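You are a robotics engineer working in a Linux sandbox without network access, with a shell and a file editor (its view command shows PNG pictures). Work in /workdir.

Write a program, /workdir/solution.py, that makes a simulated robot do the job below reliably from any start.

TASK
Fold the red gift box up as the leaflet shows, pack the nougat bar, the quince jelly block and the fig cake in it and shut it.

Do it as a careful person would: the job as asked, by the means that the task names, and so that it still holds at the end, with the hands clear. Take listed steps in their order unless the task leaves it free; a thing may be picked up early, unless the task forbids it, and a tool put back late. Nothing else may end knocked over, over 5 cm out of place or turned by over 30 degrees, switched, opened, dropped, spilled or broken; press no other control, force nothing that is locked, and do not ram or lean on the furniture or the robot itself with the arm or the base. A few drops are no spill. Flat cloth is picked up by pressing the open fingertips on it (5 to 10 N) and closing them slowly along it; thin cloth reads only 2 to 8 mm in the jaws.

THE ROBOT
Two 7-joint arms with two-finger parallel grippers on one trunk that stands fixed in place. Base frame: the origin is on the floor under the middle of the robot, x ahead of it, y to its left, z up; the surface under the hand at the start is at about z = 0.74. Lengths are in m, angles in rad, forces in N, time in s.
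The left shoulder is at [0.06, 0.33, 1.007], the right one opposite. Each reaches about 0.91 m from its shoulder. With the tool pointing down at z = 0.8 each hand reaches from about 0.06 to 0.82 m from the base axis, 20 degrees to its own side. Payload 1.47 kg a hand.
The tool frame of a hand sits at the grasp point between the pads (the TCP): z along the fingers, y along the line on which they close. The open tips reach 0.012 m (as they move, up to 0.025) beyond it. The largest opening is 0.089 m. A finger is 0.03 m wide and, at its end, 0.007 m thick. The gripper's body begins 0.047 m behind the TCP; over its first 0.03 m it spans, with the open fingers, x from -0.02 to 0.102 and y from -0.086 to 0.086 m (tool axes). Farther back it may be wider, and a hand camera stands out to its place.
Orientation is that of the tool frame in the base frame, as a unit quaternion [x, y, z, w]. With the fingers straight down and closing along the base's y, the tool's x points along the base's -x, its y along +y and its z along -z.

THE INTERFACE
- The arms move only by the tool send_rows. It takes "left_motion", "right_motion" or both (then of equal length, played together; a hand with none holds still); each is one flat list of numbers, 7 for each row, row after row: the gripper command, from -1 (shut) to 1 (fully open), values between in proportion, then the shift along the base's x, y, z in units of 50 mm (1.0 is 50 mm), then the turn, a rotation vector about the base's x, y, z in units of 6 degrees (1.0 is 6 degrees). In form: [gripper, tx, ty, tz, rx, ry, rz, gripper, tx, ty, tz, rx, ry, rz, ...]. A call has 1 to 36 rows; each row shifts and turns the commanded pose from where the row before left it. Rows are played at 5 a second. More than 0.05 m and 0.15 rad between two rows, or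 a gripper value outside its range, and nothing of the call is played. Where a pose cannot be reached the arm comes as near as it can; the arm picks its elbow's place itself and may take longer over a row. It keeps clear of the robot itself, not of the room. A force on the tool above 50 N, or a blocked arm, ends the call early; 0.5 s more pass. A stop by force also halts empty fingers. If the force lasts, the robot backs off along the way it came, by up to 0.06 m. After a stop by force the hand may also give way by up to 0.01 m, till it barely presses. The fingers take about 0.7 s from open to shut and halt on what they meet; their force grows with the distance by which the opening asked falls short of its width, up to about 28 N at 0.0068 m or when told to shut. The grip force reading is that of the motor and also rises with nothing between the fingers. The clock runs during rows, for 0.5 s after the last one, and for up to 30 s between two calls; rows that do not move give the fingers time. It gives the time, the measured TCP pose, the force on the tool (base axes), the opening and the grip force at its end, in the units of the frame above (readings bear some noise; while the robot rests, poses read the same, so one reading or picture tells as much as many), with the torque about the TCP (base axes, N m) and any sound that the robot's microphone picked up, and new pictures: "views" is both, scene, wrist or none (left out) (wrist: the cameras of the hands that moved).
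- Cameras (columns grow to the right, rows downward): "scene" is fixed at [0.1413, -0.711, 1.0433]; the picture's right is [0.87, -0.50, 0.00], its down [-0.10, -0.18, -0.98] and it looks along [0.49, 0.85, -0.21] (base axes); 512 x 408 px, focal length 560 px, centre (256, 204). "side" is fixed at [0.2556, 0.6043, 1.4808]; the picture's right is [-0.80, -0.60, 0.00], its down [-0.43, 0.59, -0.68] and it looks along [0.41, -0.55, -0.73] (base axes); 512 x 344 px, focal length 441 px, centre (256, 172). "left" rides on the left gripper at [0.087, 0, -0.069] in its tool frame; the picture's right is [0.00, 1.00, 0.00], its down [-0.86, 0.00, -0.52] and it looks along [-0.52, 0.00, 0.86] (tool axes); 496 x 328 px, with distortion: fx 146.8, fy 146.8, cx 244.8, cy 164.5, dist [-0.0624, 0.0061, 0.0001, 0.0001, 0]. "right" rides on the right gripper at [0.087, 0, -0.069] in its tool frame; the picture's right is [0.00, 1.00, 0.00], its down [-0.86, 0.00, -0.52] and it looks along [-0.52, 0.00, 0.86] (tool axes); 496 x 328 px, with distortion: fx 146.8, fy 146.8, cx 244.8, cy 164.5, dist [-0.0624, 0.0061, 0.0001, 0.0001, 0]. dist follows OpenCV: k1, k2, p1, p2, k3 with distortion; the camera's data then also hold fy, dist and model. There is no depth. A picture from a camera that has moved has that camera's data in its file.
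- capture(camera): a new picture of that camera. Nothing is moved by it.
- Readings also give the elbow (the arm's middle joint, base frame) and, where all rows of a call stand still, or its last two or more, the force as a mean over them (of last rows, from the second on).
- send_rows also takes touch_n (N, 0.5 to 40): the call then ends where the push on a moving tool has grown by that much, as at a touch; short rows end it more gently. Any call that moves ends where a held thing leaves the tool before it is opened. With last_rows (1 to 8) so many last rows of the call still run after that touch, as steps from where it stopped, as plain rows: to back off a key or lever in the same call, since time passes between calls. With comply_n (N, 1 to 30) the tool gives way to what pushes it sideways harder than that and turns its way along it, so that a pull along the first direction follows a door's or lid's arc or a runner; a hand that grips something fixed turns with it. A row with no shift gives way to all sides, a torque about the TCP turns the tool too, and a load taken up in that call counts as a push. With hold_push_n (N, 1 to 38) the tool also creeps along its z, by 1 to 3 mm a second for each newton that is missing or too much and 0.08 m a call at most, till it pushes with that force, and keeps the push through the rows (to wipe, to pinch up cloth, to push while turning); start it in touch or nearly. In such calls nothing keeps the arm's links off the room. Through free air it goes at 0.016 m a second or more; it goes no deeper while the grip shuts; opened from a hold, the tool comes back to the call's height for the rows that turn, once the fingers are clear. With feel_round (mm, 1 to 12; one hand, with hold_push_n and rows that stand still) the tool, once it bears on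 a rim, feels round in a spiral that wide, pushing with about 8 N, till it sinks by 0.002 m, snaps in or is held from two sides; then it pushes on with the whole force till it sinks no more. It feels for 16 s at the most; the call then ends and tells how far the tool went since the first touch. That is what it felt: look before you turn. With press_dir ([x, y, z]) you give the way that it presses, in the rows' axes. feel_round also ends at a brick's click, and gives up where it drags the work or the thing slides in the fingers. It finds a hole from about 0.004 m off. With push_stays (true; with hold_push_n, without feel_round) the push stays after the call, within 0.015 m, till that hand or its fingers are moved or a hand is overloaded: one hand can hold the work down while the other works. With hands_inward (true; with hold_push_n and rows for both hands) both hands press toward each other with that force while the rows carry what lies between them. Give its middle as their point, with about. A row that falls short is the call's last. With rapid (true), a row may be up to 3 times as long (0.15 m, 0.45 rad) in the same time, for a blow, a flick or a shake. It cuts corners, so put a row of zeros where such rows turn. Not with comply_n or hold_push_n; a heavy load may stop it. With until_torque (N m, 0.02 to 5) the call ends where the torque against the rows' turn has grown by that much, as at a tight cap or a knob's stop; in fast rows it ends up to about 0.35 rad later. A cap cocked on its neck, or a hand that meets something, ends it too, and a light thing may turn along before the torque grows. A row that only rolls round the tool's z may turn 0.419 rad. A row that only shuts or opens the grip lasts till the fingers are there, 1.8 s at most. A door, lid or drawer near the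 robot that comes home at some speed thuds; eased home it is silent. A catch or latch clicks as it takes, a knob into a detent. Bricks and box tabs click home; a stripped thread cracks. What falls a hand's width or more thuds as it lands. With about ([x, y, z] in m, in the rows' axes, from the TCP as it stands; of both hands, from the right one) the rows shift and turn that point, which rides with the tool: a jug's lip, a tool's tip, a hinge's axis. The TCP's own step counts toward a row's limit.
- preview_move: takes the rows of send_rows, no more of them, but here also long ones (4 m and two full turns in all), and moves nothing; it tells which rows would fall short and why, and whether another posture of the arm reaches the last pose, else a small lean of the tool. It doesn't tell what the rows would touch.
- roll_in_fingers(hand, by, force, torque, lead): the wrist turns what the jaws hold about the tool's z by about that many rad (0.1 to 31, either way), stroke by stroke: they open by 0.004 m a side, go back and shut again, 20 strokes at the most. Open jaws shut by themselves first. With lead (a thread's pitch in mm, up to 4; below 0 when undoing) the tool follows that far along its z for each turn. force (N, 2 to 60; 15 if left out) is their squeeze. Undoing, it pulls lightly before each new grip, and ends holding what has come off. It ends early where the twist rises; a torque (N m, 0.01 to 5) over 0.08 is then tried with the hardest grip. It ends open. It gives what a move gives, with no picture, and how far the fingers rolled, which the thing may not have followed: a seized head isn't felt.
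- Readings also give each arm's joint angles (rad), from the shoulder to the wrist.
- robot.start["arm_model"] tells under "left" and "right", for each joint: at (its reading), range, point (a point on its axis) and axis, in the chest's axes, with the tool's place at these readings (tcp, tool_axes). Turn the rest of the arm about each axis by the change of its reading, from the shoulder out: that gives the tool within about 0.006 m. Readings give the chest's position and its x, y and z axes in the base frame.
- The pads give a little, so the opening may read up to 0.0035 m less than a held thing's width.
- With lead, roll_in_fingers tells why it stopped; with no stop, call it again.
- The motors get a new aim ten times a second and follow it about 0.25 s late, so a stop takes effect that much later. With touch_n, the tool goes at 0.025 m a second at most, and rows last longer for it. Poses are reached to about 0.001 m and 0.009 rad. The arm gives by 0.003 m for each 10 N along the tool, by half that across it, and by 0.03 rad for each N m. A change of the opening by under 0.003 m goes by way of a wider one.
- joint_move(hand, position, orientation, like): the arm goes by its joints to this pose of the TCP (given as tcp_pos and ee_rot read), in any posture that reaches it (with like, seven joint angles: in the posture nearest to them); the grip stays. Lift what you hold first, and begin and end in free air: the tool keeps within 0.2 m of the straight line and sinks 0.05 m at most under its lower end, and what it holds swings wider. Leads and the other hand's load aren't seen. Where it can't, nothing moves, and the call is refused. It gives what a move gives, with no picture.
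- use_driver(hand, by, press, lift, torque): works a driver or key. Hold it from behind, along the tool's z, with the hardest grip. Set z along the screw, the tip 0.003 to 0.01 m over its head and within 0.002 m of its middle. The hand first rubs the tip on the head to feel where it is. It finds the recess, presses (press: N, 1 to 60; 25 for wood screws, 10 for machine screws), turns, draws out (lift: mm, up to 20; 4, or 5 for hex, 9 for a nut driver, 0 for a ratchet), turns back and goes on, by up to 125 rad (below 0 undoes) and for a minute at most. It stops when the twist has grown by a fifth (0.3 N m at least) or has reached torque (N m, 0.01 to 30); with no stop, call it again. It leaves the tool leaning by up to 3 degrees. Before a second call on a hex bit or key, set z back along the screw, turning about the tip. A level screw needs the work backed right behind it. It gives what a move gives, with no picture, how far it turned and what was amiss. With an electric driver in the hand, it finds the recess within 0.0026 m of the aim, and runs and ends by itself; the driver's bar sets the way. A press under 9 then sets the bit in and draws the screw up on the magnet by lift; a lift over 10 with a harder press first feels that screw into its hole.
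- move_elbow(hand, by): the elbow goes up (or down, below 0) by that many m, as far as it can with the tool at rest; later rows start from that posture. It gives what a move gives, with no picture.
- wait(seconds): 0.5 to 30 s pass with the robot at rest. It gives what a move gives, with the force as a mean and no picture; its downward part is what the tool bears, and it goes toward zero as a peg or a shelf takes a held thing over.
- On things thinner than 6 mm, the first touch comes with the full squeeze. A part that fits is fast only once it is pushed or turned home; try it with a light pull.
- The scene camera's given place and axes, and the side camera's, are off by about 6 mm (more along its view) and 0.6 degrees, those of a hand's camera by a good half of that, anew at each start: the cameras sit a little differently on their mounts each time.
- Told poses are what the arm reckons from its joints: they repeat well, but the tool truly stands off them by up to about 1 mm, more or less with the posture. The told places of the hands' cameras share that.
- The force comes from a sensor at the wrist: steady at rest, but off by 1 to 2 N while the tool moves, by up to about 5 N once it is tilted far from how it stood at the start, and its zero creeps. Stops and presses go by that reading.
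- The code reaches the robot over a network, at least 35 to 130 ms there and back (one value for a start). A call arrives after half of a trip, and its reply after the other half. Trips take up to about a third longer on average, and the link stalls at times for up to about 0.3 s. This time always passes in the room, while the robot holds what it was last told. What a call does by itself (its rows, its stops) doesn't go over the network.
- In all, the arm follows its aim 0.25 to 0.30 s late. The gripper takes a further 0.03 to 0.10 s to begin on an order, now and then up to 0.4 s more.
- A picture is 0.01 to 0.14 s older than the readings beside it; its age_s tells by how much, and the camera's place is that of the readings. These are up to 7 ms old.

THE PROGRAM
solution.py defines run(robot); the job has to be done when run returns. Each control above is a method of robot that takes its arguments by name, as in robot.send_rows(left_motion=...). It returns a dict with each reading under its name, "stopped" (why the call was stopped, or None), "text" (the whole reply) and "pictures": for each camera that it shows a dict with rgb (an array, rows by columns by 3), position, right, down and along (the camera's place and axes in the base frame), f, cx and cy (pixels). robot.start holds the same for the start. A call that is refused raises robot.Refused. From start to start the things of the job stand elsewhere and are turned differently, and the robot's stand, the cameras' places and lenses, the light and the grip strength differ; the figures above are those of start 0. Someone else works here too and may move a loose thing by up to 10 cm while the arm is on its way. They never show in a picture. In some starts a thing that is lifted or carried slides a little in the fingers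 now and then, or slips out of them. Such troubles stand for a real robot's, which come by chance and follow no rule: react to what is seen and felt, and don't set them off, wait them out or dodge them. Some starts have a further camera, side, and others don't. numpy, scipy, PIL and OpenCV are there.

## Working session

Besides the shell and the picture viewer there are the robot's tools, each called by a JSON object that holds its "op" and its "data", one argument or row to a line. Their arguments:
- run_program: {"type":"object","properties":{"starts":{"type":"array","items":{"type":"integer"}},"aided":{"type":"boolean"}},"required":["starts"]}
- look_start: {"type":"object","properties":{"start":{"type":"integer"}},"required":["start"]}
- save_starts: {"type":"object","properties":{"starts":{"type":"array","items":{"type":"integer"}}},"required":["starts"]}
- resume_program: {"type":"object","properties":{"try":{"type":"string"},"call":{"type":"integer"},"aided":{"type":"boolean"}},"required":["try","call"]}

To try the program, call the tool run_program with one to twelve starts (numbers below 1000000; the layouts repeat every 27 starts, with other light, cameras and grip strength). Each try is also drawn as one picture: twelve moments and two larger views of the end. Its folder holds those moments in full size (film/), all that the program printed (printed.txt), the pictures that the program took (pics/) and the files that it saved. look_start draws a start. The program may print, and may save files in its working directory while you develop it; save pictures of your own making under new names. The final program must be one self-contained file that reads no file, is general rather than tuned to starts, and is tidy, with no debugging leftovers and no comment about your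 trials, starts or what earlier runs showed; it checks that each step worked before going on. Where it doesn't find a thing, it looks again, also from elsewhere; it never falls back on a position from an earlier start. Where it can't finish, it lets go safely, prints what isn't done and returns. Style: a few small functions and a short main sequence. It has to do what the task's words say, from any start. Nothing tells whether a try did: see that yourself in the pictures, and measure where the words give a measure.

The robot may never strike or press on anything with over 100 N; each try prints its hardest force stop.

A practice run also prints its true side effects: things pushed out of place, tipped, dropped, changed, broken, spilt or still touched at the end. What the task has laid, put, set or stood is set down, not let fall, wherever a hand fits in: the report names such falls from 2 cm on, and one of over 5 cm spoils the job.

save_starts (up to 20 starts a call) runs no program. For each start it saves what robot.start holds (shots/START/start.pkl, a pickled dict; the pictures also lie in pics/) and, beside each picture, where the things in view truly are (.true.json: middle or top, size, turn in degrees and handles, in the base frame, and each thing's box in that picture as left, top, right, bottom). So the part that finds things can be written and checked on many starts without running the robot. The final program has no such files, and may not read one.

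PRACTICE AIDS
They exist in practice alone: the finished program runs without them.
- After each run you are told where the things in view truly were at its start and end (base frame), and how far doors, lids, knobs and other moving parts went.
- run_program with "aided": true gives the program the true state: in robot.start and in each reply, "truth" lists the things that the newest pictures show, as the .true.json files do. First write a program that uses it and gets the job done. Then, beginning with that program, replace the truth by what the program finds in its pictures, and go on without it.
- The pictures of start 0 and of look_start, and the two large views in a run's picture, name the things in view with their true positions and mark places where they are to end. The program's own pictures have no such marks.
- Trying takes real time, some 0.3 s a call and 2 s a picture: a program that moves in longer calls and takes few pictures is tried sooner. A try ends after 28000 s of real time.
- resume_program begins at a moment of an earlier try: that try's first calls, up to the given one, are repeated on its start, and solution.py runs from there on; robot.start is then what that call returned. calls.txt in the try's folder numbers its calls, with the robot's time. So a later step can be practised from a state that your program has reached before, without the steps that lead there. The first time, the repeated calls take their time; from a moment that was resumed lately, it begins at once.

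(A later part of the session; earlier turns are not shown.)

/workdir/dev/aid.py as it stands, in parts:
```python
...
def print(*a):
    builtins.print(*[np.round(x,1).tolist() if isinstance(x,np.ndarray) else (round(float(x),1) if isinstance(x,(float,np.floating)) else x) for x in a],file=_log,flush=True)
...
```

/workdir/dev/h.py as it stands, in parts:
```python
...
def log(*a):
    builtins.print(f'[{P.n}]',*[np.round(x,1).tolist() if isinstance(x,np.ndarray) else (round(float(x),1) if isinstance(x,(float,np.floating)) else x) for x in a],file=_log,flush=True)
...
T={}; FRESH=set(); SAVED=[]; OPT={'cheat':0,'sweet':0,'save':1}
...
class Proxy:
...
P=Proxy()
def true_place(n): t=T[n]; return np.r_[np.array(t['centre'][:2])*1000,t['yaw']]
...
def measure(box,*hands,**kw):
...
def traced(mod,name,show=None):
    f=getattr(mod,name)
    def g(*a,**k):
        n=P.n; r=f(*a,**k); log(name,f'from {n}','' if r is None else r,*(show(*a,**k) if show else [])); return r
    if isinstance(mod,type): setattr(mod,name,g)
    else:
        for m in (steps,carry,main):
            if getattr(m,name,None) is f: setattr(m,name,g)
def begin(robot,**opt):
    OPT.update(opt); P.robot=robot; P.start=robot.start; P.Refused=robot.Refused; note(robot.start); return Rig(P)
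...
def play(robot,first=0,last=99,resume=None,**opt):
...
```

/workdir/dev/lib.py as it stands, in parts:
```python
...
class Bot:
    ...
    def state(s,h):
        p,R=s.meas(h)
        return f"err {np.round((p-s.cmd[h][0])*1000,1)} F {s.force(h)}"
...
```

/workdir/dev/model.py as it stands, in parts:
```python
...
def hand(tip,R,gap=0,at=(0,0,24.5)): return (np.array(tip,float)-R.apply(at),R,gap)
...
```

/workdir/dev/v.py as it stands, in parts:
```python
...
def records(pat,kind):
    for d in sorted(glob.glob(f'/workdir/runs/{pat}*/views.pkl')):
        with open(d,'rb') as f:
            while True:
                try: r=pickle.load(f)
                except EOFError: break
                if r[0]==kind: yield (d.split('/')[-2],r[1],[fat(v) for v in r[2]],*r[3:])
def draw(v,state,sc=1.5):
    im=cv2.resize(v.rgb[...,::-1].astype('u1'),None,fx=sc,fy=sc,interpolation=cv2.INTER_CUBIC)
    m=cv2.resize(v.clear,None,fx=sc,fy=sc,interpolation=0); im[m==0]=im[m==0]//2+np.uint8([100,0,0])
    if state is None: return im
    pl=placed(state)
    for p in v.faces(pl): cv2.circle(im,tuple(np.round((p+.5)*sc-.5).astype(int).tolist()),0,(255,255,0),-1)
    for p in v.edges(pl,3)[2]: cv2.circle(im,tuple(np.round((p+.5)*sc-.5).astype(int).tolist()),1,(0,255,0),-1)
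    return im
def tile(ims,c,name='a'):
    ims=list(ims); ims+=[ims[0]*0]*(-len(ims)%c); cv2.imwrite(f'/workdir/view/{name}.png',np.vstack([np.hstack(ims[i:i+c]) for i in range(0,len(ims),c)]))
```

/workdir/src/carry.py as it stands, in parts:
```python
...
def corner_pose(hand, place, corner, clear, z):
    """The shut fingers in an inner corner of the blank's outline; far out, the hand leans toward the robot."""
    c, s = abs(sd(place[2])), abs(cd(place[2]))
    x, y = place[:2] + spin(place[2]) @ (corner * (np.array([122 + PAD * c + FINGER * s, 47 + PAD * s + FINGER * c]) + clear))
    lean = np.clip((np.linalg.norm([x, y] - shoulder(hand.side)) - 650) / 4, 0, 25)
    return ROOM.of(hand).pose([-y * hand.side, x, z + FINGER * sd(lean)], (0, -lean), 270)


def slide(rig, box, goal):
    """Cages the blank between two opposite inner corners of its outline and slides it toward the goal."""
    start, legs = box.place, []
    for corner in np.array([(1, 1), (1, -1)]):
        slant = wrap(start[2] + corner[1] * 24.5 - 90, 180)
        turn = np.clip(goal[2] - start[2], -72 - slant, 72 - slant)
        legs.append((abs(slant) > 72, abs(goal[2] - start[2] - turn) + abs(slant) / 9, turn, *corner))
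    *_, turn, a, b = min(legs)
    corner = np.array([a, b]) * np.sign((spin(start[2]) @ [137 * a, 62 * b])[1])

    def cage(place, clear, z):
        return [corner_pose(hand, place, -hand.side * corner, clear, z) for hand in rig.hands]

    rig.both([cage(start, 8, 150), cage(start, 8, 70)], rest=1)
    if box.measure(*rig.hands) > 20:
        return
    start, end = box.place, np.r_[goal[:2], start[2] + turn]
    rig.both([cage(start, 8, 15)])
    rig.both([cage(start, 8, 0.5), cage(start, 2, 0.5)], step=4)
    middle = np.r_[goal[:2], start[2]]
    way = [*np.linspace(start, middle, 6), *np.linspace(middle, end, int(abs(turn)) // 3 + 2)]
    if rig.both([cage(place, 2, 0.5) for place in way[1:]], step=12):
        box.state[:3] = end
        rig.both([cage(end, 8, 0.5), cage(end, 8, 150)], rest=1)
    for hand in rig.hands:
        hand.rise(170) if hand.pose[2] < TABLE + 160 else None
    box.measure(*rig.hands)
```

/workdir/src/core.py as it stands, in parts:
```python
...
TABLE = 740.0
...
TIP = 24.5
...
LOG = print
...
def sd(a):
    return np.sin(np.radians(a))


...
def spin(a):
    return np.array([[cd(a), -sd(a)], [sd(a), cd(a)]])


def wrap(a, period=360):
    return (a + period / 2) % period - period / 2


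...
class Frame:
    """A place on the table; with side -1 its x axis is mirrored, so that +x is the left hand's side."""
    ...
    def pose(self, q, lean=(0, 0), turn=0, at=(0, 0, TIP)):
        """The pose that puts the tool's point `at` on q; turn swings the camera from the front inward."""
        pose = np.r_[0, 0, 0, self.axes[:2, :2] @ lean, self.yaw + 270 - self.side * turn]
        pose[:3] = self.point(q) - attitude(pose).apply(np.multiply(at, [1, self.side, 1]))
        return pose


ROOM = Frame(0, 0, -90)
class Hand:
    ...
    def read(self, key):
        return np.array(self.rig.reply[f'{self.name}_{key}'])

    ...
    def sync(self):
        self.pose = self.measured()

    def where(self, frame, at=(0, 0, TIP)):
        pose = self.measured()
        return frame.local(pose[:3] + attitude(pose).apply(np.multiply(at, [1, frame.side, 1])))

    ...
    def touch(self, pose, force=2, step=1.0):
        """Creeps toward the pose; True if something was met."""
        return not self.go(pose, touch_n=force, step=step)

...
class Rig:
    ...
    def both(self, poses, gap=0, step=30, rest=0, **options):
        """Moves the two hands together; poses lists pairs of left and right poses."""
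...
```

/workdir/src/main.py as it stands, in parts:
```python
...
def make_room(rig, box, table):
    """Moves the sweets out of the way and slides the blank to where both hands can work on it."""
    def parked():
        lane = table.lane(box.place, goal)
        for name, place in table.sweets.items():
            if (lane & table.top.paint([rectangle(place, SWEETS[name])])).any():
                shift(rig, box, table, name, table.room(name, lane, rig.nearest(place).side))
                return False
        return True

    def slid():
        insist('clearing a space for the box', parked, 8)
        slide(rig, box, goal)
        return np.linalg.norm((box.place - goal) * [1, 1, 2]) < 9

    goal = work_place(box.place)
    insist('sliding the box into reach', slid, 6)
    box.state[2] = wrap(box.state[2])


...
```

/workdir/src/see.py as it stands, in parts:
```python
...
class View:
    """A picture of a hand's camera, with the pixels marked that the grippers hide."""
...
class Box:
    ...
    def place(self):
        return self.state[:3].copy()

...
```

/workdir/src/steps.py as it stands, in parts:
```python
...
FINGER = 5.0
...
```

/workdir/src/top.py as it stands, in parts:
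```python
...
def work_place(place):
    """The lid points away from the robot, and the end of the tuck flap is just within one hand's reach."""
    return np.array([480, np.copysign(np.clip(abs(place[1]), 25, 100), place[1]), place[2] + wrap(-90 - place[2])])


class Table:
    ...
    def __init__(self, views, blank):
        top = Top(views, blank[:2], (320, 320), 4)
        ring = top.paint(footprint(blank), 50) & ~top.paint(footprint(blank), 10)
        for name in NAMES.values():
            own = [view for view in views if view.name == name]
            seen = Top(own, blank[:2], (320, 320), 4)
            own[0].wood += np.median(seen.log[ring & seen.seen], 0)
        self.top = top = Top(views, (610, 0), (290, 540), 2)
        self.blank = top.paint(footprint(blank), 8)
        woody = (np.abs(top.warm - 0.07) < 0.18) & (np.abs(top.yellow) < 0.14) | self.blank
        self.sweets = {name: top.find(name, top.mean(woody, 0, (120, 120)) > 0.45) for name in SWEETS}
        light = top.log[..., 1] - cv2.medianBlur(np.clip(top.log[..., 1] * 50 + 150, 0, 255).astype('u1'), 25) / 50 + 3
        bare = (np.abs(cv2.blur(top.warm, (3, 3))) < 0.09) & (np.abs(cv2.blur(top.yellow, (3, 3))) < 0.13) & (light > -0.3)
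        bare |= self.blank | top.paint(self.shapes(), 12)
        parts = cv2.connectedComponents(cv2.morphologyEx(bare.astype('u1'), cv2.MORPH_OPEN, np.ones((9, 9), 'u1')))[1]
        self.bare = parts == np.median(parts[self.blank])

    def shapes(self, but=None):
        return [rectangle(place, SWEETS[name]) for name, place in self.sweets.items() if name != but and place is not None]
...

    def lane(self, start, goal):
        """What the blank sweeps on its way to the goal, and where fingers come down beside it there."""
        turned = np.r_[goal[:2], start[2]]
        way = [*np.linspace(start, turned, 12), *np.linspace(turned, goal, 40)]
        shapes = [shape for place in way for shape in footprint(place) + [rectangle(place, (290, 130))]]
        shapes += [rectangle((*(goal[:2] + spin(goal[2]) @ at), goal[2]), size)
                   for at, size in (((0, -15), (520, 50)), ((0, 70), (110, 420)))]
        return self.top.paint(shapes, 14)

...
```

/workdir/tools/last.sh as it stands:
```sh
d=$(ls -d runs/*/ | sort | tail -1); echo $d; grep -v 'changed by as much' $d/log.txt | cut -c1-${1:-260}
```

View /workdir/view/a.png

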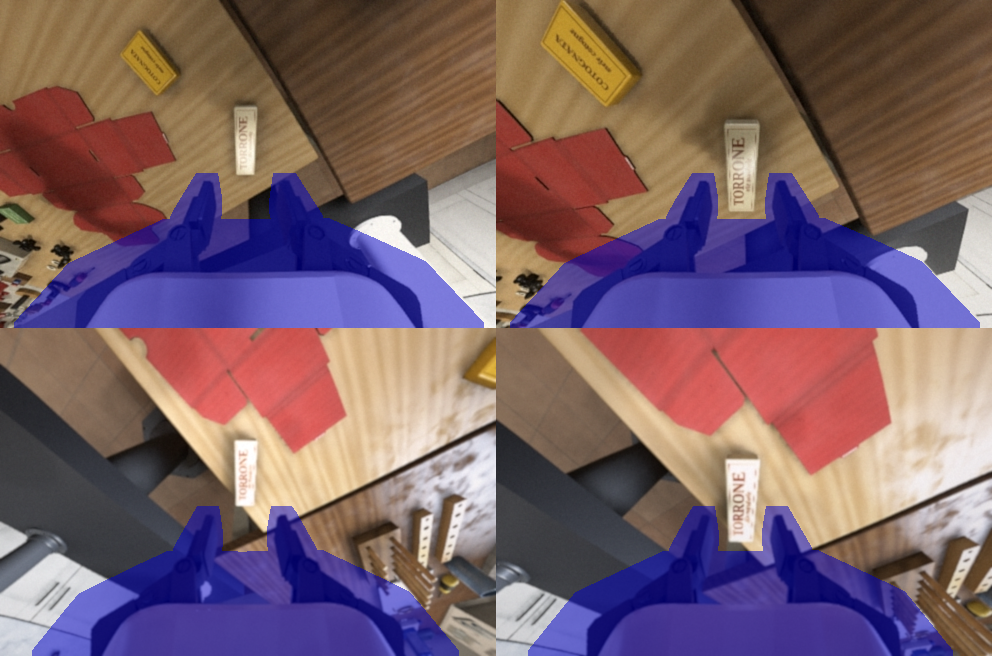

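View /workdir/runs/047_start10/film.png

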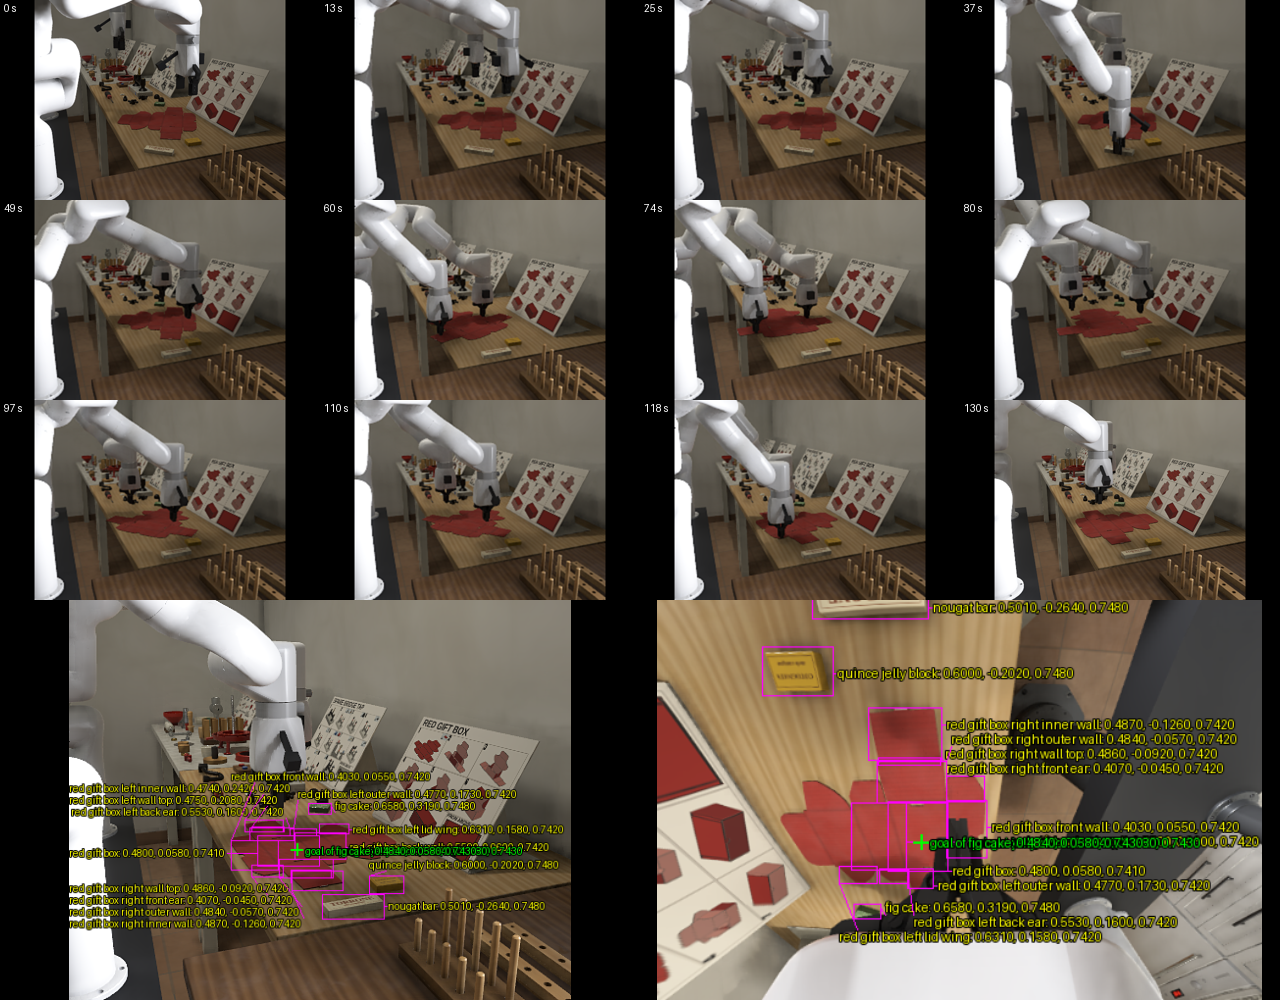

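```bash
cd /workdir; cat > solution.py <<'E'
import sys; sys.path.insert(0,'/workdir/dev')
from h import *
def run(robot):
    rig=begin(robot); P.n=62
    rig.left.pose[5]=450; rig.right.pose[5]=-90
    for h in rig.hands: h.sync()
    start=true_place('red gift box'); goal=np.array([480,58,-90.]); corner=np.array([-1,1])
    def cage(place, clear, z): return [corner_pose(hand, place, -hand.side * corner, clear, z) for hand in rig.hands]
    rig.both([cage(start, 8, 15)]); rig.both([cage(start, 8, 0.5), cage(start, 2, 0.5)], step=4)
    mid=np.r_[goal[:2],start[2]]
    for p in [start,(start+mid)/2,mid]+[np.r_[goal[:2],a] for a in range(-52,-91,-6)]:
        rig.both([cage(p,2,.5)],step=8); f=[h.read('wrist_force') for h in rig.hands]; w=[h.where(Frame(0,0,0)) for h in rig.hands]
        v=View(rig.left); View(rig.right); log(p,true_place('red gift box'),*f,*w,T['red gift box']['tilt'])
E
```

```text
(no output)
```

{"op": "resume_program", "data": {
  "try": "047_start10",
  "call": 62,
  "aided": true
}}

```text
start 10: the program ran to its end; ended at 112 s after 32 calls; force stops 0; side effects: gift box right front ear is still touched; gift box left back ear is still touched; picture: runs/048_start10/film.png
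truly, at the start (base frame, m): red gift box middle [0.627, 0.058, 0.741], turned 64.0 degrees; nougat bar middle [0.451, -0.227, 0.748], turned -38.0 degrees; red gift box inside top [0.623, 0.06, 0.743], turned 64.0 degrees; quince jelly block middle [0.6, -0.202, 0.748], turned -3.0 degrees; fig cake middle [0.658, 0.319, 0.748], turned -33.0 degrees; long peg middle [0.569, -0.45, 0.798], turned 90.0 degrees; red gift box left inner wall middle [0.546, -0.107, 0.741], turned to -0.0 degrees (shut 90.0, open 0.0); short peg middle [0.521, -0.45, 0.778], turned 90.0 degrees; red gift box left wall top middle [0.561, -0.076, 0.741], turned to -0.0 degrees (shut 90.0, open 0.0); long peg middle [0.569, -0.486, 0.798], turned 90.0 degrees; short peg middle [0.521, -0.486, 0.778], turned 90.0 degrees; red gift box left outer wall middle [0.576, -0.045, 0.741], turned to -0.0 degrees (shut 90.0, open 0.0); red gift box left front ear middle [0.652, -0.065, 0.741], turned to -0.0 degrees (shut 90.0, open 0.0); long peg middle [0.569, -0.522, 0.798], turned 90.0 degrees; short peg middle [0.521, -0.522, 0.778], turned 90.0 degrees; red gift box left back ear middle [0.514, 0.002, 0.741], turned to 0.0 degrees (shut 90.0, open 0.0)
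truly, at the end (base frame, m): red gift box middle [0.49, 0.046, 0.742], turned -70.0 degrees; nougat bar middle [0.501, -0.264, 0.748], turned 0.0 degrees; red gift box inside top [0.494, 0.047, 0.743], turned -70.0 degrees; quince jelly block middle [0.6, -0.202, 0.748], turned -3.0 degrees; fig cake middle [0.658, 0.319, 0.748], turned -33.0 degrees; red gift box right front ear middle [0.452, -0.074, 0.741], turned to -0.0 degrees (shut 90.0, open 0.0); red gift box left back ear middle [0.528, 0.166, 0.742], turned to -0.2 degrees (shut 90.0, open 0.0); red gift box left lid wing middle [0.602, 0.187, 0.742], turned to 0.0 degrees (shut 90.0, open 0.0); red gift box left outer wall middle [0.451, 0.154, 0.742], turned to -0.0 degrees (shut 90.0, open 0.0); red gift box left wall top middle [0.439, 0.187, 0.742], turned to 0.3 degrees (shut 90.0, open 0.0); red gift box right outer wall middle [0.529, -0.062, 0.742], turned to 0.0 degrees (shut 90.0, open 0.0); red gift box left inner wall middle [0.427, 0.219, 0.742], turned to -0.1 degrees (shut 90.0, open 0.0); red gift box front wall middle [0.417, 0.02, 0.742], turned to 0.0 degrees (shut 90.0, open 0.0); red gift box right wall top middle [0.541, -0.095, 0.742], turned to 0.2 degrees (shut 90.0, open 0.0); red gift box right inner wall middle [0.553, -0.127, 0.742], turned to 0.0 degrees (shut 90.0, open 0.0); red gift box back wall middle [0.563, 0.073, 0.742], turned to -0.1 degrees (shut 90.0, open 0.0)
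truly, parts that move: red gift box left inner wall turns from 90 (shut) to 0 (open) degrees: -0 at the start, -1.3 to 0.2 on the way, -0.1 at the end; red gift box left wall top turns from 90 (shut) to 0 (open) degrees: -0 at the start, -1 to 0.3 on the way, 0.3 at the end; red gift box left outer wall turns from 90 (shut) to 0 (open) degrees: -0 at the start, -1.5 to 0.3 on the way, -0 at the end; red gift box left front ear turns from 90 (shut) to 0 (open) degrees: -0 at the start, -0 to 0.1 on the way, 0.1 at the end; red gift box left back ear turns from 90 (shut) to 0 (open) degrees: 0 at the start, -0.2 to 0.1 on the way, -0.2 at the end; red gift box right lid wing turns from 90 (shut) to 0 (open) degrees: 0 at the start, 0 to 0.1 on the way, 0.1 at the end; red gift box tuck flap turns from 90 (shut) to 0 (open) degrees: -0 at the start, -0 to -0 on the way, 0 at the end; red gift box lid turns from 90 (shut) to 0 (open) degrees: -0 at the start, -0 to -0 on the way, 0 at the end
```

```bash
cd /workdir; sh tools/last.sh
```

```text
runs/048_start10/
[67] [505.0, 40.0, -47.0] [505.0, 40.0, -47.0] [0.0, -0.1, -0.3] [0.0, -0.2, -0.4] [456.7, 183.7, 1.1] [554.0, -104.4, 1.1] 0
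[70] [492.5, 49.0, -47.0] [499.0, 45.0, -47.0] [0.9, -0.4, 1.5] [0.7, -1.0, 2.6] [445.3, 192.4, 1.2] [542.1, -95.0, 2.7] 0
[73] [480.0, 58.0, -47.0] [490.0, 52.0, -46.0] [2.1, -1.8, 3.8] [0.8, -0.9, 4.0] [433.3, 200.7, 2.2] [529.2, -86.0, 2.8] 0
[76] [480.0, 58.0, -52.0] [489.0, 52.0, -48.0] [-0.2, -0.1, -0.1] [1.5, 0.8, 3.4] [443.5, 205.9, 0.3] [518.1, -88.9, 2.7] 0
[79] [480.0, 58.0, -58.0] [484.0, 50.0, -50.0] [0.0, -0.2, -0.4] [1.7, 0.8, 4.0] [459.0, 208.5, 0.7] [503.4, -92.5, 2.8] 0
[82] [480.0, 58.0, -64.0] [484.0, 49.0, -54.0] [-2.3, -0.5, 5.9] [1.9, 0.4, 4.9] [473.1, 208.9, 2.3] [487.9, -93.6, 2.9] 0
[85] [480.0, 58.0, -70.0] [485.0, 49.0, -58.0] [-2.1, 0.7, 5.5] [2.1, 0.6, 4.5] [487.8, 208.8, 3.0] [473.5, -93.3, 2.9] 0
[88] [480.0, 58.0, -76.0] [487.0, 48.0, -62.0] [-3.1, 0.9, 7.3] [2.7, -0.3, 5.3] [503.0, 207.1, 2.8] [459.0, -91.8, 2.9] 0
[91] [480.0, 58.0, -82.0] [488.0, 47.0, -66.0] [-2.7, 1.7, 7.2] [2.3, -0.9, 4.8] [517.1, 203.9, 3.0] [444.7, -88.7, 2.8] 0
[94] [480.0, 58.0, -88.0] [490.0, 46.0, -70.0] [-2.8, 2.0, 7.9] [1.6, -2.1, 6.0] [530.3, 199.1, 2.9] [431.2, -83.7, 2.7] 0
```

```bash
cd /workdir; cat > solution.py <<'E'
import sys; sys.path.insert(0,'/workdir/dev')
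from h import *
def run(robot):
    rig=begin(robot); P.n=62
    rig.left.pose[5]=450; rig.right.pose[5]=-90
    for h in rig.hands: h.sync()
    start=true_place('red gift box'); goal=np.array([480,58,-90.]); corner=np.array([-1,1]); dz=[0,0]
    def cage(place, clear, z): return [corner_pose(hand, place, -hand.side * corner, clear, z+d) for hand,d in zip(rig.hands,dz)]
    rig.both([cage(start, 8, 5)])
    for h,p in zip(rig.hands,cage(start,8,-3)): log(h.touch(p),h.where(Frame(0,0,0)),h.read('wrist_force'))
    dz=[h.where(ROOM)[2] for h in rig.hands]
    rig.both([cage(start, 2, -1)], step=4)
    mid=np.r_[goal[:2],start[2]]
    for p in [start,mid]+[np.r_[goal[:2],a] for a in (-55,-70,-90,-50)]:
        way=np.linspace(last,p,8)[1:] if p is not start else [p]; last=p
        rig.both([cage(q,2,-1) for q in way],step=12); f=[h.read('wrist_force') for h in rig.hands]; w=[h.where(Frame(0,0,0))[2] for h in rig.hands]
        v=View(rig.left); log(p,true_place('red gift box'),*f,*w,T['red gift box']['tilt'])
E
```

```text
(no output)
```

{"op": "resume_program", "data": {
  "try": "047_start10",
  "call": 62,
  "aided": true
}}

```text
start 10: the program ran to its end; ended at 116 s after 16 calls; force stops 0; side effects: gift box right side is still touched; gift box left side is still touched; picture: runs/049_start10/film.png
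truly, at the start (base frame, m): red gift box middle [0.627, 0.058, 0.741], turned 64.0 degrees; nougat bar middle [0.451, -0.227, 0.748], turned -38.0 degrees; red gift box inside top [0.623, 0.06, 0.743], turned 64.0 degrees; quince jelly block middle [0.6, -0.202, 0.748], turned -3.0 degrees; fig cake middle [0.658, 0.319, 0.748], turned -33.0 degrees; long peg middle [0.569, -0.45, 0.798], turned 90.0 degrees; red gift box left inner wall middle [0.546, -0.107, 0.741], turned to -0.0 degrees (shut 90.0, open 0.0); short peg middle [0.521, -0.45, 0.778], turned 90.0 degrees; red gift box left wall top middle [0.561, -0.076, 0.741], turned to -0.0 degrees (shut 90.0, open 0.0); long peg middle [0.569, -0.486, 0.798], turned 90.0 degrees; short peg middle [0.521, -0.486, 0.778], turned 90.0 degrees; red gift box left outer wall middle [0.576, -0.045, 0.741], turned to -0.0 degrees (shut 90.0, open 0.0); red gift box left front ear middle [0.652, -0.065, 0.741], turned to -0.0 degrees (shut 90.0, open 0.0); long peg middle [0.569, -0.522, 0.798], turned 90.0 degrees; short peg middle [0.521, -0.522, 0.778], turned 90.0 degrees; red gift box left back ear middle [0.514, 0.002, 0.741], turned to 0.0 degrees (shut 90.0, open 0.0)
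truly, at the end (base frame, m): red gift box middle [0.48, 0.057, 0.741], turned -50.0 degrees; nougat bar middle [0.501, -0.264, 0.748], turned 0.0 degrees; red gift box inside top [0.483, 0.06, 0.743], turned -50.0 degrees; quince jelly block middle [0.6, -0.202, 0.748], turned -3.0 degrees; fig cake middle [0.658, 0.319, 0.748], turned -33.0 degrees; red gift box right front ear middle [0.486, -0.069, 0.742], turned to 0.0 degrees (shut 90.0, open 0.0); red gift box left back ear middle [0.475, 0.183, 0.742], turned to 0.0 degrees (shut 90.0, open 0.0); red gift box left wall top middle [0.384, 0.172, 0.742], turned to 0.1 degrees (shut 90.0, open 0.0); red gift box right wall top middle [0.576, -0.058, 0.742], turned to 0.2 degrees (shut 90.0, open 0.0); red gift box right outer wall middle [0.554, -0.031, 0.741], turned to 0.0 degrees (shut 90.0, open 0.0); red gift box left outer wall middle [0.407, 0.146, 0.742], turned to -0.0 degrees (shut 90.0, open 0.0); red gift box left inner wall middle [0.363, 0.198, 0.742], turned to -0.1 degrees (shut 90.0, open 0.0); red gift box right inner wall middle [0.598, -0.084, 0.742], turned to 0.0 degrees (shut 90.0, open 0.0); red gift box left lid wing middle [0.538, 0.228, 0.742], turned to 0.0 degrees (shut 90.0, open 0.0); red gift box front wall middle [0.421, 0.008, 0.742], turned to 0.0 degrees (shut 90.0, open 0.0); red gift box back wall middle [0.54, 0.107, 0.741], turned to 0.0 degrees (shut 90.0, open 0.0)
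truly, parts that move: red gift box left inner wall turns from 90 (shut) to 0 (open) degrees: -0 at the start, -0.1 to -0 on the way, -0.1 at the end; red gift box left wall top turns from 90 (shut) to 0 (open) degrees: -0 at the start, -0 to 0.1 on the way, 0.1 at the end; red gift box left outer wall turns from 90 (shut) to 0 (open) degrees: -0 at the start, -0 to -0 on the way, -0 at the end; red gift box left front ear turns from 90 (shut) to 0 (open) degrees: -0 at the start, -0 to 0.1 on the way, 0.1 at the end; red gift box left back ear turns from 90 (shut) to 0 (open) degrees: 0 at the start, 0 to 0.1 on the way, 0 at the end; red gift box right front ear turns from 90 (shut) to 0 (open) degrees: 0.1 at the start, 0 to 0.1 on the way, 0 at the end; red gift box right wall top turns from 90 (shut) to 0 (open) degrees: 0.2 at the start, 0.2 to 0.2 on the way, 0.2 at the end; red gift box right outer wall turns from 90 (shut) to 0 (open) degrees: -0 at the start, -0 to -0 on the way, 0 at the end
```

```bash
cd /workdir; sh tools/last.sh
```

```text
runs/049_start10/
[64] True [457.5, 192.4, 0.3] [0.4, -0.1, 0.2]
[65] True [552.2, -112.9, -0.1] [0.1, 0.1, 0.4]
[68] [505.0, 40.0, -47.0] [505.0, 40.0, -47.0] [-0.3, 1.6, 2.8] [1.2, -0.9, 2.2] 0.2 -0.3 0
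[70] [480.0, 58.0, -47.0] [481.0, 58.0, -47.0] [2.1, -0.5, 2.4] [1.6, -1.5, 2.9] 0.2 0.0 0
[72] [480.0, 58.0, -55.0] [479.0, 58.0, -53.0] [-1.6, -0.4, 3.9] [0.9, 0.2, 2.8] 0.2 0.0 0
[74] [480.0, 58.0, -70.0] [481.0, 59.0, -68.0] [-2.2, 0.7, 4.2] [1.7, -0.5, 2.4] 0.3 -0.2 0
[76] [480.0, 58.0, -90.0] [481.0, 58.0, -88.0] [-0.7, 1.6, 3.1] [1.6, -2.0, 3.5] 0.2 0.0 0
[78] [480.0, 58.0, -50.0] [480.0, 57.0, -50.0] [1.3, 1.2, 3.9] [-2.6, -0.5, 4.4] 0.1 -0.2 0
```

```bash
cd /workdir; python - <<'E'
import re
s=open('src/carry.py').read()
i=s.index('def slide(')
s=s[:i]+'''def slide(rig, box, table, goal):
    """Cages the blank between two opposite inner corners of its outline and slides it, a quarter turn at the most."""
    quarter = (box.place[2] + np.clip(goal[2] - box.place[2], -4, 4)) // 90
    goal = np.r_[goal[:2], np.clip(goal[2], 90 * quarter, 90 * quarter + 90)]
    corner = np.array([1, -1 if quarter % 2 else 1])
    corner = corner * np.sign((spin(box.place[2]) @ (corner * [137, 62]))[1])

    def cage(place, clear, heights):
        return [corner_pose(hand, place, -hand.side * corner, clear, z) for hand, z in zip(rig.hands, np.resize(heights, 2))]

    rig.both([cage(box.place, 8, 150), cage(box.place, 8, 70)], rest=1)
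    if box.measure(*rig.hands) < 20:
        rig.both([cage(box.place, 8, 15), cage(box.place, 8, 5)], step=12)
        felt = [hand.where(ROOM)[2] - 1 if hand.touch(pose) else 2 for hand, pose in zip(rig.hands, cage(box.place, 8, -3))]
        LOG('felt', *felt)
        way = table.route(box.place, goal)
        if max(felt) < 1 or min(felt) < 1 and max(felt) == 2:
            if rig.both([cage(place, 2, felt) for place in way] + [cage(way[-1], 7, felt)], step=10):
                box.state[:3] = way[-1]
    rig.both([[np.r_[hand.pose[:2], TABLE + 175, hand.pose[3:]] for hand in rig.hands]], rest=1)
    box.measure(*rig.hands)
'''
s=s.replace('''        if max(felt) < 1 or min(felt) < 1 and max(felt) == 2:
            if rig.both([cage(place, 2, felt) for place in way] + [cage(way[-1], 7, felt)], step=10):
                box.state[:3] = way[-1]
''','''        if max(felt) < 1 and rig.both([cage(place, 2, felt) for place in way] + [cage(way[-1], 7, felt)], step=10):
            box.state[:3] = way[-1]
''').replace("else 2 for hand, pose","else 0.9 for hand, pose").replace("z + FINGER * sd(lean)], (0, -lean), 270)","z], (0, -lean), 270, (0, 0, TIP + FINGER * sd(lean)))")
s=s.replace("felt = [hand.where(ROOM)[2] - 1 if","felt = [hand.where(ROOM)[2] - 1 - FINGER * sd(abs(pose[3])) if")
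open('src/carry.py','w').write(s)
s=open('src/top.py').read()
s=s.replace('''    def lane(self, start, goal):''','''    def route(self, start, goal):
        """Places along which the blank slides: across, then round, and so far in that the nearer finger stays on the table."""
        yaws = np.linspace(start[2], goal[2], int(abs(goal[2] - start[2])) // 3 + 2)
        turning = [(max(goal[0], self.front + 6 + 150 * abs(sd(65.5 - abs(wrap(yaw, 180))))), goal[1], yaw) for yaw in yaws]
        return np.vstack([np.linspace(start, turning[0], 8), turning])

    def lane(self, start, goal):''').replace('''        turned = np.r_[goal[:2], start[2]]
        way = [*np.linspace(start, turned, 12), *np.linspace(turned, goal, 40)]
        shapes = [shape for place in way for''','''        shapes = [shape for place in self.route(start, goal) for''').replace('''np.median(parts[self.blank])
''','''np.median(parts[self.blank])
        self.front = top.corner[0] + top.step * np.median(self.bare.argmax(0)[self.blank.any(0)])
''')
open('src/top.py','w').write(s)
s=open('src/main.py').read()
s=s.replace("slide(rig, box, goal)","slide(rig, box, table, goal)").replace("< 9\n","< 12\n").replace("    goal = work_place(box.place)\n","    goal = work_place(box.place)\n    LOG('front', table.front)\n")
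open('src/main.py','w').write(s)
E
cat > solution.py <<'E'
import sys; sys.path.insert(0,'/workdir/dev')
from h import *
traced(Grasp,'take',lambda g:(g.hand.name,g.jaws,g.pitch,g.hand.pose[5],g.hand.read('finger_gap')*1000,g.hand.read('grasp_force'),g.hand.read('wrist_force')))
def run(robot): play(robot,cheat=1,sweet=1)
E
```

```text
(no output)
```

{"op": "run_program", "data": {
  "starts": [9],
  "aided": true
}}

```text
start 9: the program ran to its end; ended at 986 s after 437 calls; force stops 0; side effects: none; picture: runs/050_start9/film.png
truly, at the start (base frame, m): red gift box middle [0.486, 0.082, 0.741], turned -84.0 degrees; nougat bar middle [0.393, -0.123, 0.748], turned 56.0 degrees; red gift box inside top [0.49, 0.082, 0.743], turned -84.0 degrees; quince jelly block middle [0.729, -0.168, 0.748], turned -45.0 degrees; fig cake middle [0.667, 0.328, 0.748], turned -143.0 degrees; cross head middle [0.525, 0.445, 0.753], turned 135.0 degrees; red gift box left inner wall middle [0.466, 0.265, 0.741], turned to -0.0 degrees (shut 90.0, open 0.0); red gift box left wall top middle [0.469, 0.231, 0.741], turned to -0.0 degrees (shut 90.0, open 0.0); red gift box left back ear middle [0.551, 0.19, 0.741], turned to 0.0 degrees (shut 90.0, open 0.0); red gift box left outer wall middle [0.473, 0.196, 0.741], turned to -0.0 degrees (shut 90.0, open 0.0); red gift box left lid wing middle [0.628, 0.193, 0.741], turned to 0.0 degrees (shut 90.0, open 0.0); cross head middle [0.605, 0.51, 0.753], turned 110.0 degrees; bell cover middle [0.695, 0.44, 0.752], turned 90.0 degrees; finial nut middle [0.5, 0.53, 0.756], turned 90.0 degrees; red gift box right front ear middle [0.421, -0.026, 0.741], turned to -0.0 degrees (shut 90.0, open 0.0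); red gift box left front ear middle [0.399, 0.173, 0.741], turned to -0.0 degrees (shut 90.0, open 0.0)
truly, at the end (base frame, m): red gift box middle [0.492, 0.087, 0.741], turned -84.0 degrees; nougat bar middle [0.472, 0.095, 0.751], turned -82.0 degrees; red gift box inside top [0.496, 0.087, 0.743], turned -84.0 degrees; quince jelly block middle [0.52, 0.058, 0.751], turned -84.0 degrees; fig cake middle [0.51, 0.123, 0.751], turned 98.0 degrees; red gift box right wall top middle [0.5, 0.007, 0.804], turned to 94.3 degrees (shut 90.0, open 0.0); red gift box right lid wing middle [0.498, 0.015, 0.785], turned to 88.9 degrees (shut 90.0, open 0.0); red gift box right front ear middle [0.471, 0.004, 0.773], turned to 89.4 degrees (shut 90.0, open 0.0); red gift box right outer wall middle [0.5, 0.004, 0.773], turned to 89.6 degrees (shut 90.0, open 0.0); red gift box right inner wall middle [0.499, 0.011, 0.773], turned to 85.0 degrees (shut 90.0, open 0.0); red gift box right back ear middle [0.525, 0.01, 0.771], turned to 89.4 degrees (shut 90.0, open 0.0); red gift box lid middle [0.492, 0.087, 0.808], turned to 84.0 degrees (shut 90.0, open 0.0); red gift box tuck flap middle [0.448, 0.083, 0.784], turned to 94.1 degrees (shut 90.0, open 0.0); red gift box front wall middle [0.443, 0.082, 0.773], turned to 84.6 degrees (shut 90.0, open 0.0); red gift box back wall middle [0.537, 0.092, 0.773], turned to 91.2 degrees (shut 90.0, open 0.0); red gift box left wall top middle [0.484, 0.167, 0.804], turned to 94.2 degrees (shut 90.0, open 0.0)
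truly, parts that move: red gift box left inner wall turns from 90 (shut) to 0 (open) degrees: -0 at the start, -0 to 108.2 on the way, 85 at the end; red gift box left wall top turns from 90 (shut) to 0 (open) degrees: -0 at the start, -0 to 94.3 on the way, 94.2 at the end; red gift box left back ear turns from 90 (shut) to 0 (open) degrees: 0 at the start, -21.6 to 159 on the way, 89.4 at the end; red gift box left outer wall turns from 90 (shut) to 0 (open) degrees: -0 at the start, -0 to 90.8 on the way, 89.6 at the end; red gift box left lid wing turns from 90 (shut) to 0 (open) degrees: 0 at the start, 0 to 152.7 on the way, 90.1 at the end; red gift box right front ear turns from 90 (shut) to 0 (open) degrees: -0 at the start, -18 to 163.3 on the way, 89.4 at the end; red gift box left front ear turns from 90 (shut) to 0 (open) degrees: -0 at the start, -18 to 159.9 on the way, 89.4 at the end; red gift box back wall turns from 90 (shut) to 0 (open) degrees: -0 at the start, -0 to 145.6 on the way, 91.2 at the end
```

```bash
cd /workdir; sh tools/last.sh 200
```

```text
runs/050_start9/
[14] survey [486.0, 82.0, -84.0] [0.8, -0.1, 0.2] [-1.0, -5.0, -6.0] [1.0, 0.0, 5.0] [3.0, 2.0, -7.0]
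[14] == make_room 14.2
[14] front 334.0
[18] spot nou [393.0, -123.0, 56.0] [-25.0, -62.0, 42.0]
[21] spot nou [393.0, -123.0, 56.0] [-20.0, -44.0, 34.0]
[26] take from 14 True right 1 0 56.0 30.0 2.8 [-0.1, 0.2, -0.8]
[33] lr [486, 82, -84] err [0.3, 0.2, 0.0] 0.93 
[36] felt -1.1 -1.1
[40] lr [483, 82, -87] err [0.3, 0.2, -0.1] 0.96 
[40] == fold_long_walls 61.7
[48] l [484, 83, -87] err [0.5, 0.2, -0.1] 0.96 
[61] l [483, 83, -86] err [0.6, 0.2, -0.5] 0.97 tuck=16 
[74] l [485, 83, -87] err [0.1, 0.3, -0.5] 0.96 front=21 
[89] l [484, 82, -88] err [0.8, 0.9, -0.4] 0.91 front=85 rfe=-5(0) lfe=-5(-0) 
[104] l [483, 81, -88] err [-0.1, 0.1, -0.5] 0.72 front=81 back=87 lid=6(10) rbe=-9(0) 
[104] == fold_sides 227.5
[111] clamp True
[113] l [484, 80, -89] err [0.1, 1.1, -0.0] 0.81 front=88 
[126] l [486, 81, -89] err [1.2, -0.9, 0.1] 0.82 tuck=18 lfe=96(92) 
[138] l [487, 81, -89] err [1.0, -0.0, 0.3] 0.85 lbe=92 
[141] l [487, 81, -89] err [-0.5, 1.2, -0.1] 0.90 lbe=95(92) 
[145] r [487, 81, -89] err [0.1, -1.2, -0.1] 0.83 
[151] clamp True
[153] r [487, 81, -88] err [1.3, -1.7, -0.8] 0.88 
[166] r [490, 80, -88] err [-0.9, -0.1, -0.4] 0.83 rfe=98(92) 
[178] r [490, 81, -88] err [-0.0, -1.9, -0.3] 0.79 rbe=92 
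[181] r [490, 81, -88] err [0.5, -2.0, -0.4] 0.88 rbe=95(92) 
[194] r [491, 83, -88] err [0.6, 1.6, 0.1] 0.87 riw=17 
[206] r [491, 82, -88] err [0.2, 3.5, 0.1] 0.68 row=50(48) rwt=36 
[216] HEARD click
[224] r [491, 82, -88] err [-0.1, 1.0, 0.9] 0.88 rfe=89(98) row=90 rwt=88 riw=91 
[228] l [489, 83, -87] err [0.9, -0.0, -0.4] 0.89 rbe=89(95) 
[234] clamp True
[236] l [490, 83, -88] err [0.2, 0.9, -0.2] 0.87 
[249] l [492, 83, -88] err [0.0, -1.4, -0.4] 0.93 liw=17 
[261] l [493, 84, -88] err [0.5, -2.5, 0.2] 0.79 low=50 lwt=39 
[271] HEARD click
[279] l [493, 84, -88] err [-1.4, -1.3, -1.6] 0.92 lfe=89(96) low=90 lwt=90 liw=85(90) 
[283] r [492, 83, -88] err [2.5, 1.0, -1.5] 0.90 lbe=89(95) lwt=94(90) 
[283] == pack_sweets 631.7
[283] pack nougat bar right 1.2 0
[288] spot nou [556.0, -184.0, 45.0] [-64.0, -51.0, -49.0]
[290] spot nou [556.0, -184.0, 45.0] [-41.0, -32.0, -35.0]
[295] take from 283 True right 1 0 45.0 30.0 2.6 [0.1, 0.0, -0.6]
[298] laid [-0.9, -19.2, 46.3] [0.3, 0.0, 0.8]
[304] r [492, 84, -88] err [-1.1, 0.2, 1.5] 0.89 
[304] pack quince jelly block right 41.6 16
[309] spot qui [729.0, -168.0, -45.0] [1.0, 0.0, -1.0]
[312] spot qui [729.0, -168.0, -45.0] [10.0, 3.0, -29.0]
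[317] take from 304 True right 1 12 135.0 38.1 1.9 [-0.2, 0.0, -0.8]
[321] pack quince jelly block right 16.6 16
[326] spot qui [481.0, -115.0, 92.0] [-0.0, -1.6, -2.0]
[328] spot qui [481.0, -115.0, 92.0] [-4.0, 0.0, 34.0]
[333] take from 321 True right 0 16 2.0 56.1 2.7 [0.3, -0.2, -1.0]
[336] laid [32.5, 20.6, 16.2] [0.4, 0.2, -1.0]
[342] r [492, 84, -88] err [1.9, -1.0, -0.9] 0.89 
[342] pack fig cake left 5.3 16
[347] spot fig [667.0, 328.0, -143.0] [1.0, 2.0, -1.0]
[350] spot fig [667.0, 328.0, -143.0] [-1.0, 3.0, 31.0]
[355] take from 342 True left 0 16 307.0 56.1 2.5 [0.4, -0.5, -0.1]
[358] laid [32.0, 22.4, 21.1] [0.4, -0.1, 0.4]
[364] l [492, 85, -88] err [0.5, -1.6, 0.2] 0.90 
[364] == fold_lid_flaps 793.7
[369] steady True
[371] r [492, 85, -88] err [0.9, -1.6, -0.3] 0.85 
[383] r [495, 84, -88] err [-0.6, -1.9, 0.7] 0.73 tuck=74 
[394] r [495, 84, -88] err [-0.2, -2.3, 0.1] 0.72 back=91 rwing=89 
[401] steady True
[403] l [495, 85, -88] err [0.6, 1.1, -0.0] 0.75 rwt=94(88) riw=86(91) 
[415] l [495, 87, -87] err [0.9, 0.8, 0.5] 0.76 lwing=90 
[415] == close 935.3
[417] l [495, 87, -87] err [-0.4, -0.2, -0.0] 0.90 
[418] NOTE left hand out of reach, approached as far as the arm can: row 11 (row 11: the arm is stretched; short by 0.018 m and 0.0 rad)
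[419] NOTE left hand out of reach, approached as far as the arm can: row 1 (row 1: the arm is stretched; short by 0.012 m and 0.0 rad)
[420] NOTE left hand out of reach, approached as far as the arm can: row 2 (row 2: the arm is stretched; short by 0.02 m and 0.0 rad)
[427] STOP stopped in row 4 (left hand): the held thing left the tool; the commanded pose is now the measured one [0.5, -0.5, 3.0] [-3.3, -3.1, 27.0]
[437] l [492, 87, -84] err [-0.9, -0.8, -0.7] 0.88 front=85(89) lid=84 tuck=94(88) 
[437] == end 986.4
```

```bash
cd /workdir; for d in runs/046* runs/047* runs/050*; do echo $d $(stat -c '%y' $d/solution.py $d/pics/000_left.png $d/log.txt $d/film.png 2>/dev/null | cut -c12-19); done; ls -l --time-style=full-iso runs/050*/ck* | cut -c30-; nproc; uptime
```

```text
runs/046_start1 01:06:40 00:00:00 01:07:05 00:00:00
runs/046_start10 01:06:38 00:00:00 01:07:04 00:00:00
runs/046_start2 01:06:40 00:00:00 01:07:11 00:00:00
runs/046_start4 01:07:09 00:00:00 01:07:33 00:00:00
runs/046_start8 01:07:10 00:00:00 01:07:33 00:00:00
runs/046_start9 01:06:40 00:00:00 01:07:04 00:00:00
runs/047_start10 01:56:17 00:00:00 02:00:49 00:00:00
runs/047_start9 01:56:18 00:00:00 01:58:02 00:00:00
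runs/050_start9 02:10:32 00:00:00 02:43:55 00:00:00
232 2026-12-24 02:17:04.400414635 +0000 runs/050_start9/ck104.pkl
188 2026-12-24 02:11:06.542236035 +0000 runs/050_start9/ck14.pkl
215 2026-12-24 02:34:00.389518790 +0000 runs/050_start9/ck283.pkl
215 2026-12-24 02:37:34.570248841 +0000 runs/050_start9/ck364.pkl
215 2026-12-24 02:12:14.425471058 +0000 runs/050_start9/ck40.pkl
215 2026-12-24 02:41:57.593536232 +0000 runs/050_start9/ck415.pkl
215 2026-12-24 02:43:55.963034158 +0000 runs/050_start9/ck437.pkl
2
 02:45:20 up 11:18,  0 users,  load average: 0.37, 0.13, 0.03
```

View /workdir/runs/050_start9/film.png

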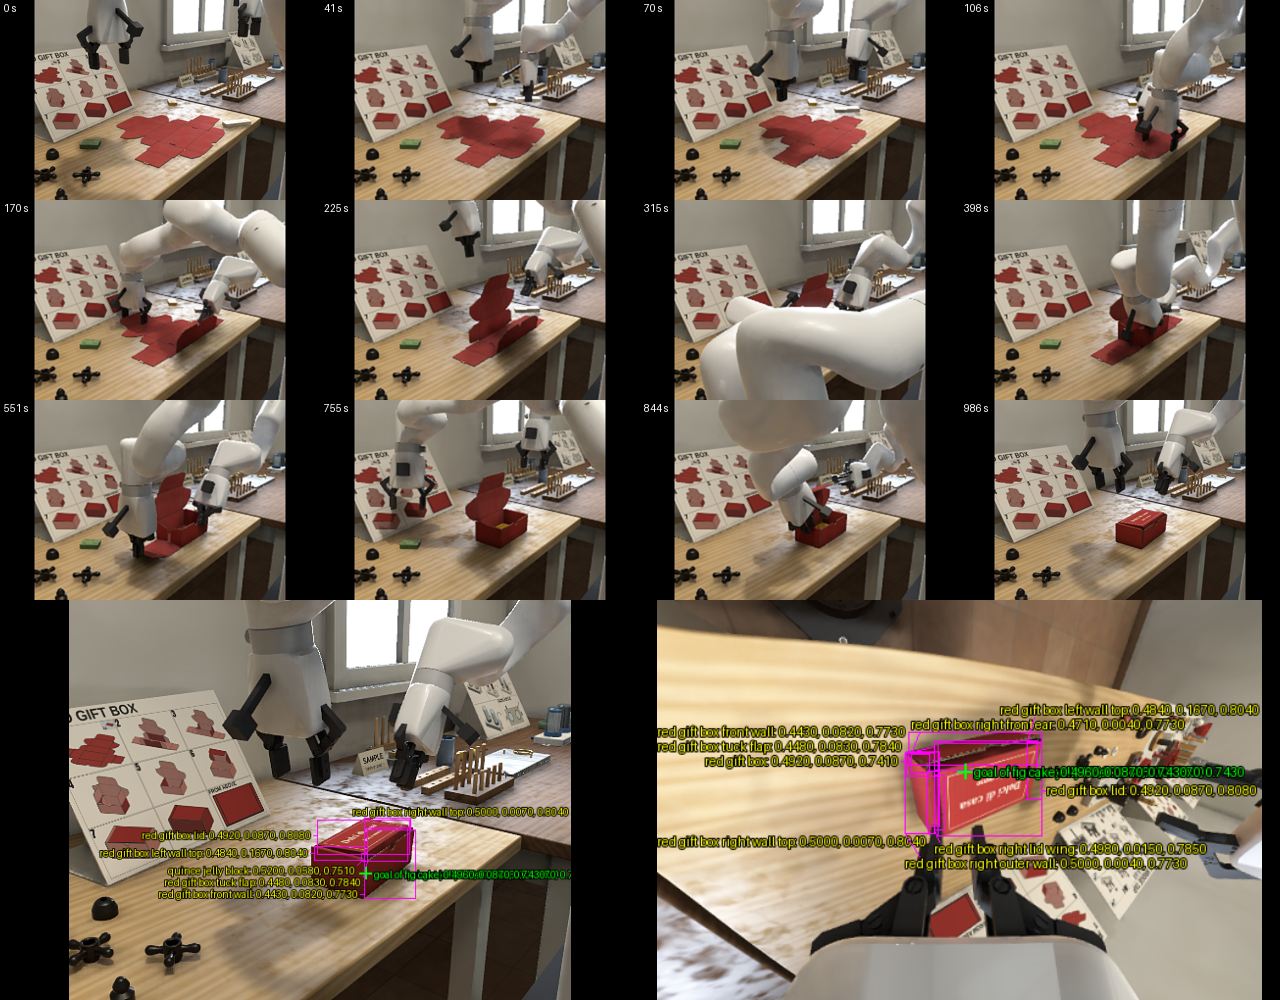

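```bash
cd /workdir; cd dev; python - <<'E'
from v import *
R={r[1]:r for r in records('050','box')}
print(list(R))
tile([draw(R[k][2][0],R[k][5],1.3) for k in (104,153,178,206,283,383)],2)
E
```

```text
[33, 40, 48, 61, 74, 89, 104, 113, 126, 138, 141, 145, 153, 166, 178, 181, 194, 206, 224, 228, 236, 249, 261, 279, 283, 304, 342, 364, 371, 383, 394, 403, 415, 417, 437]
```

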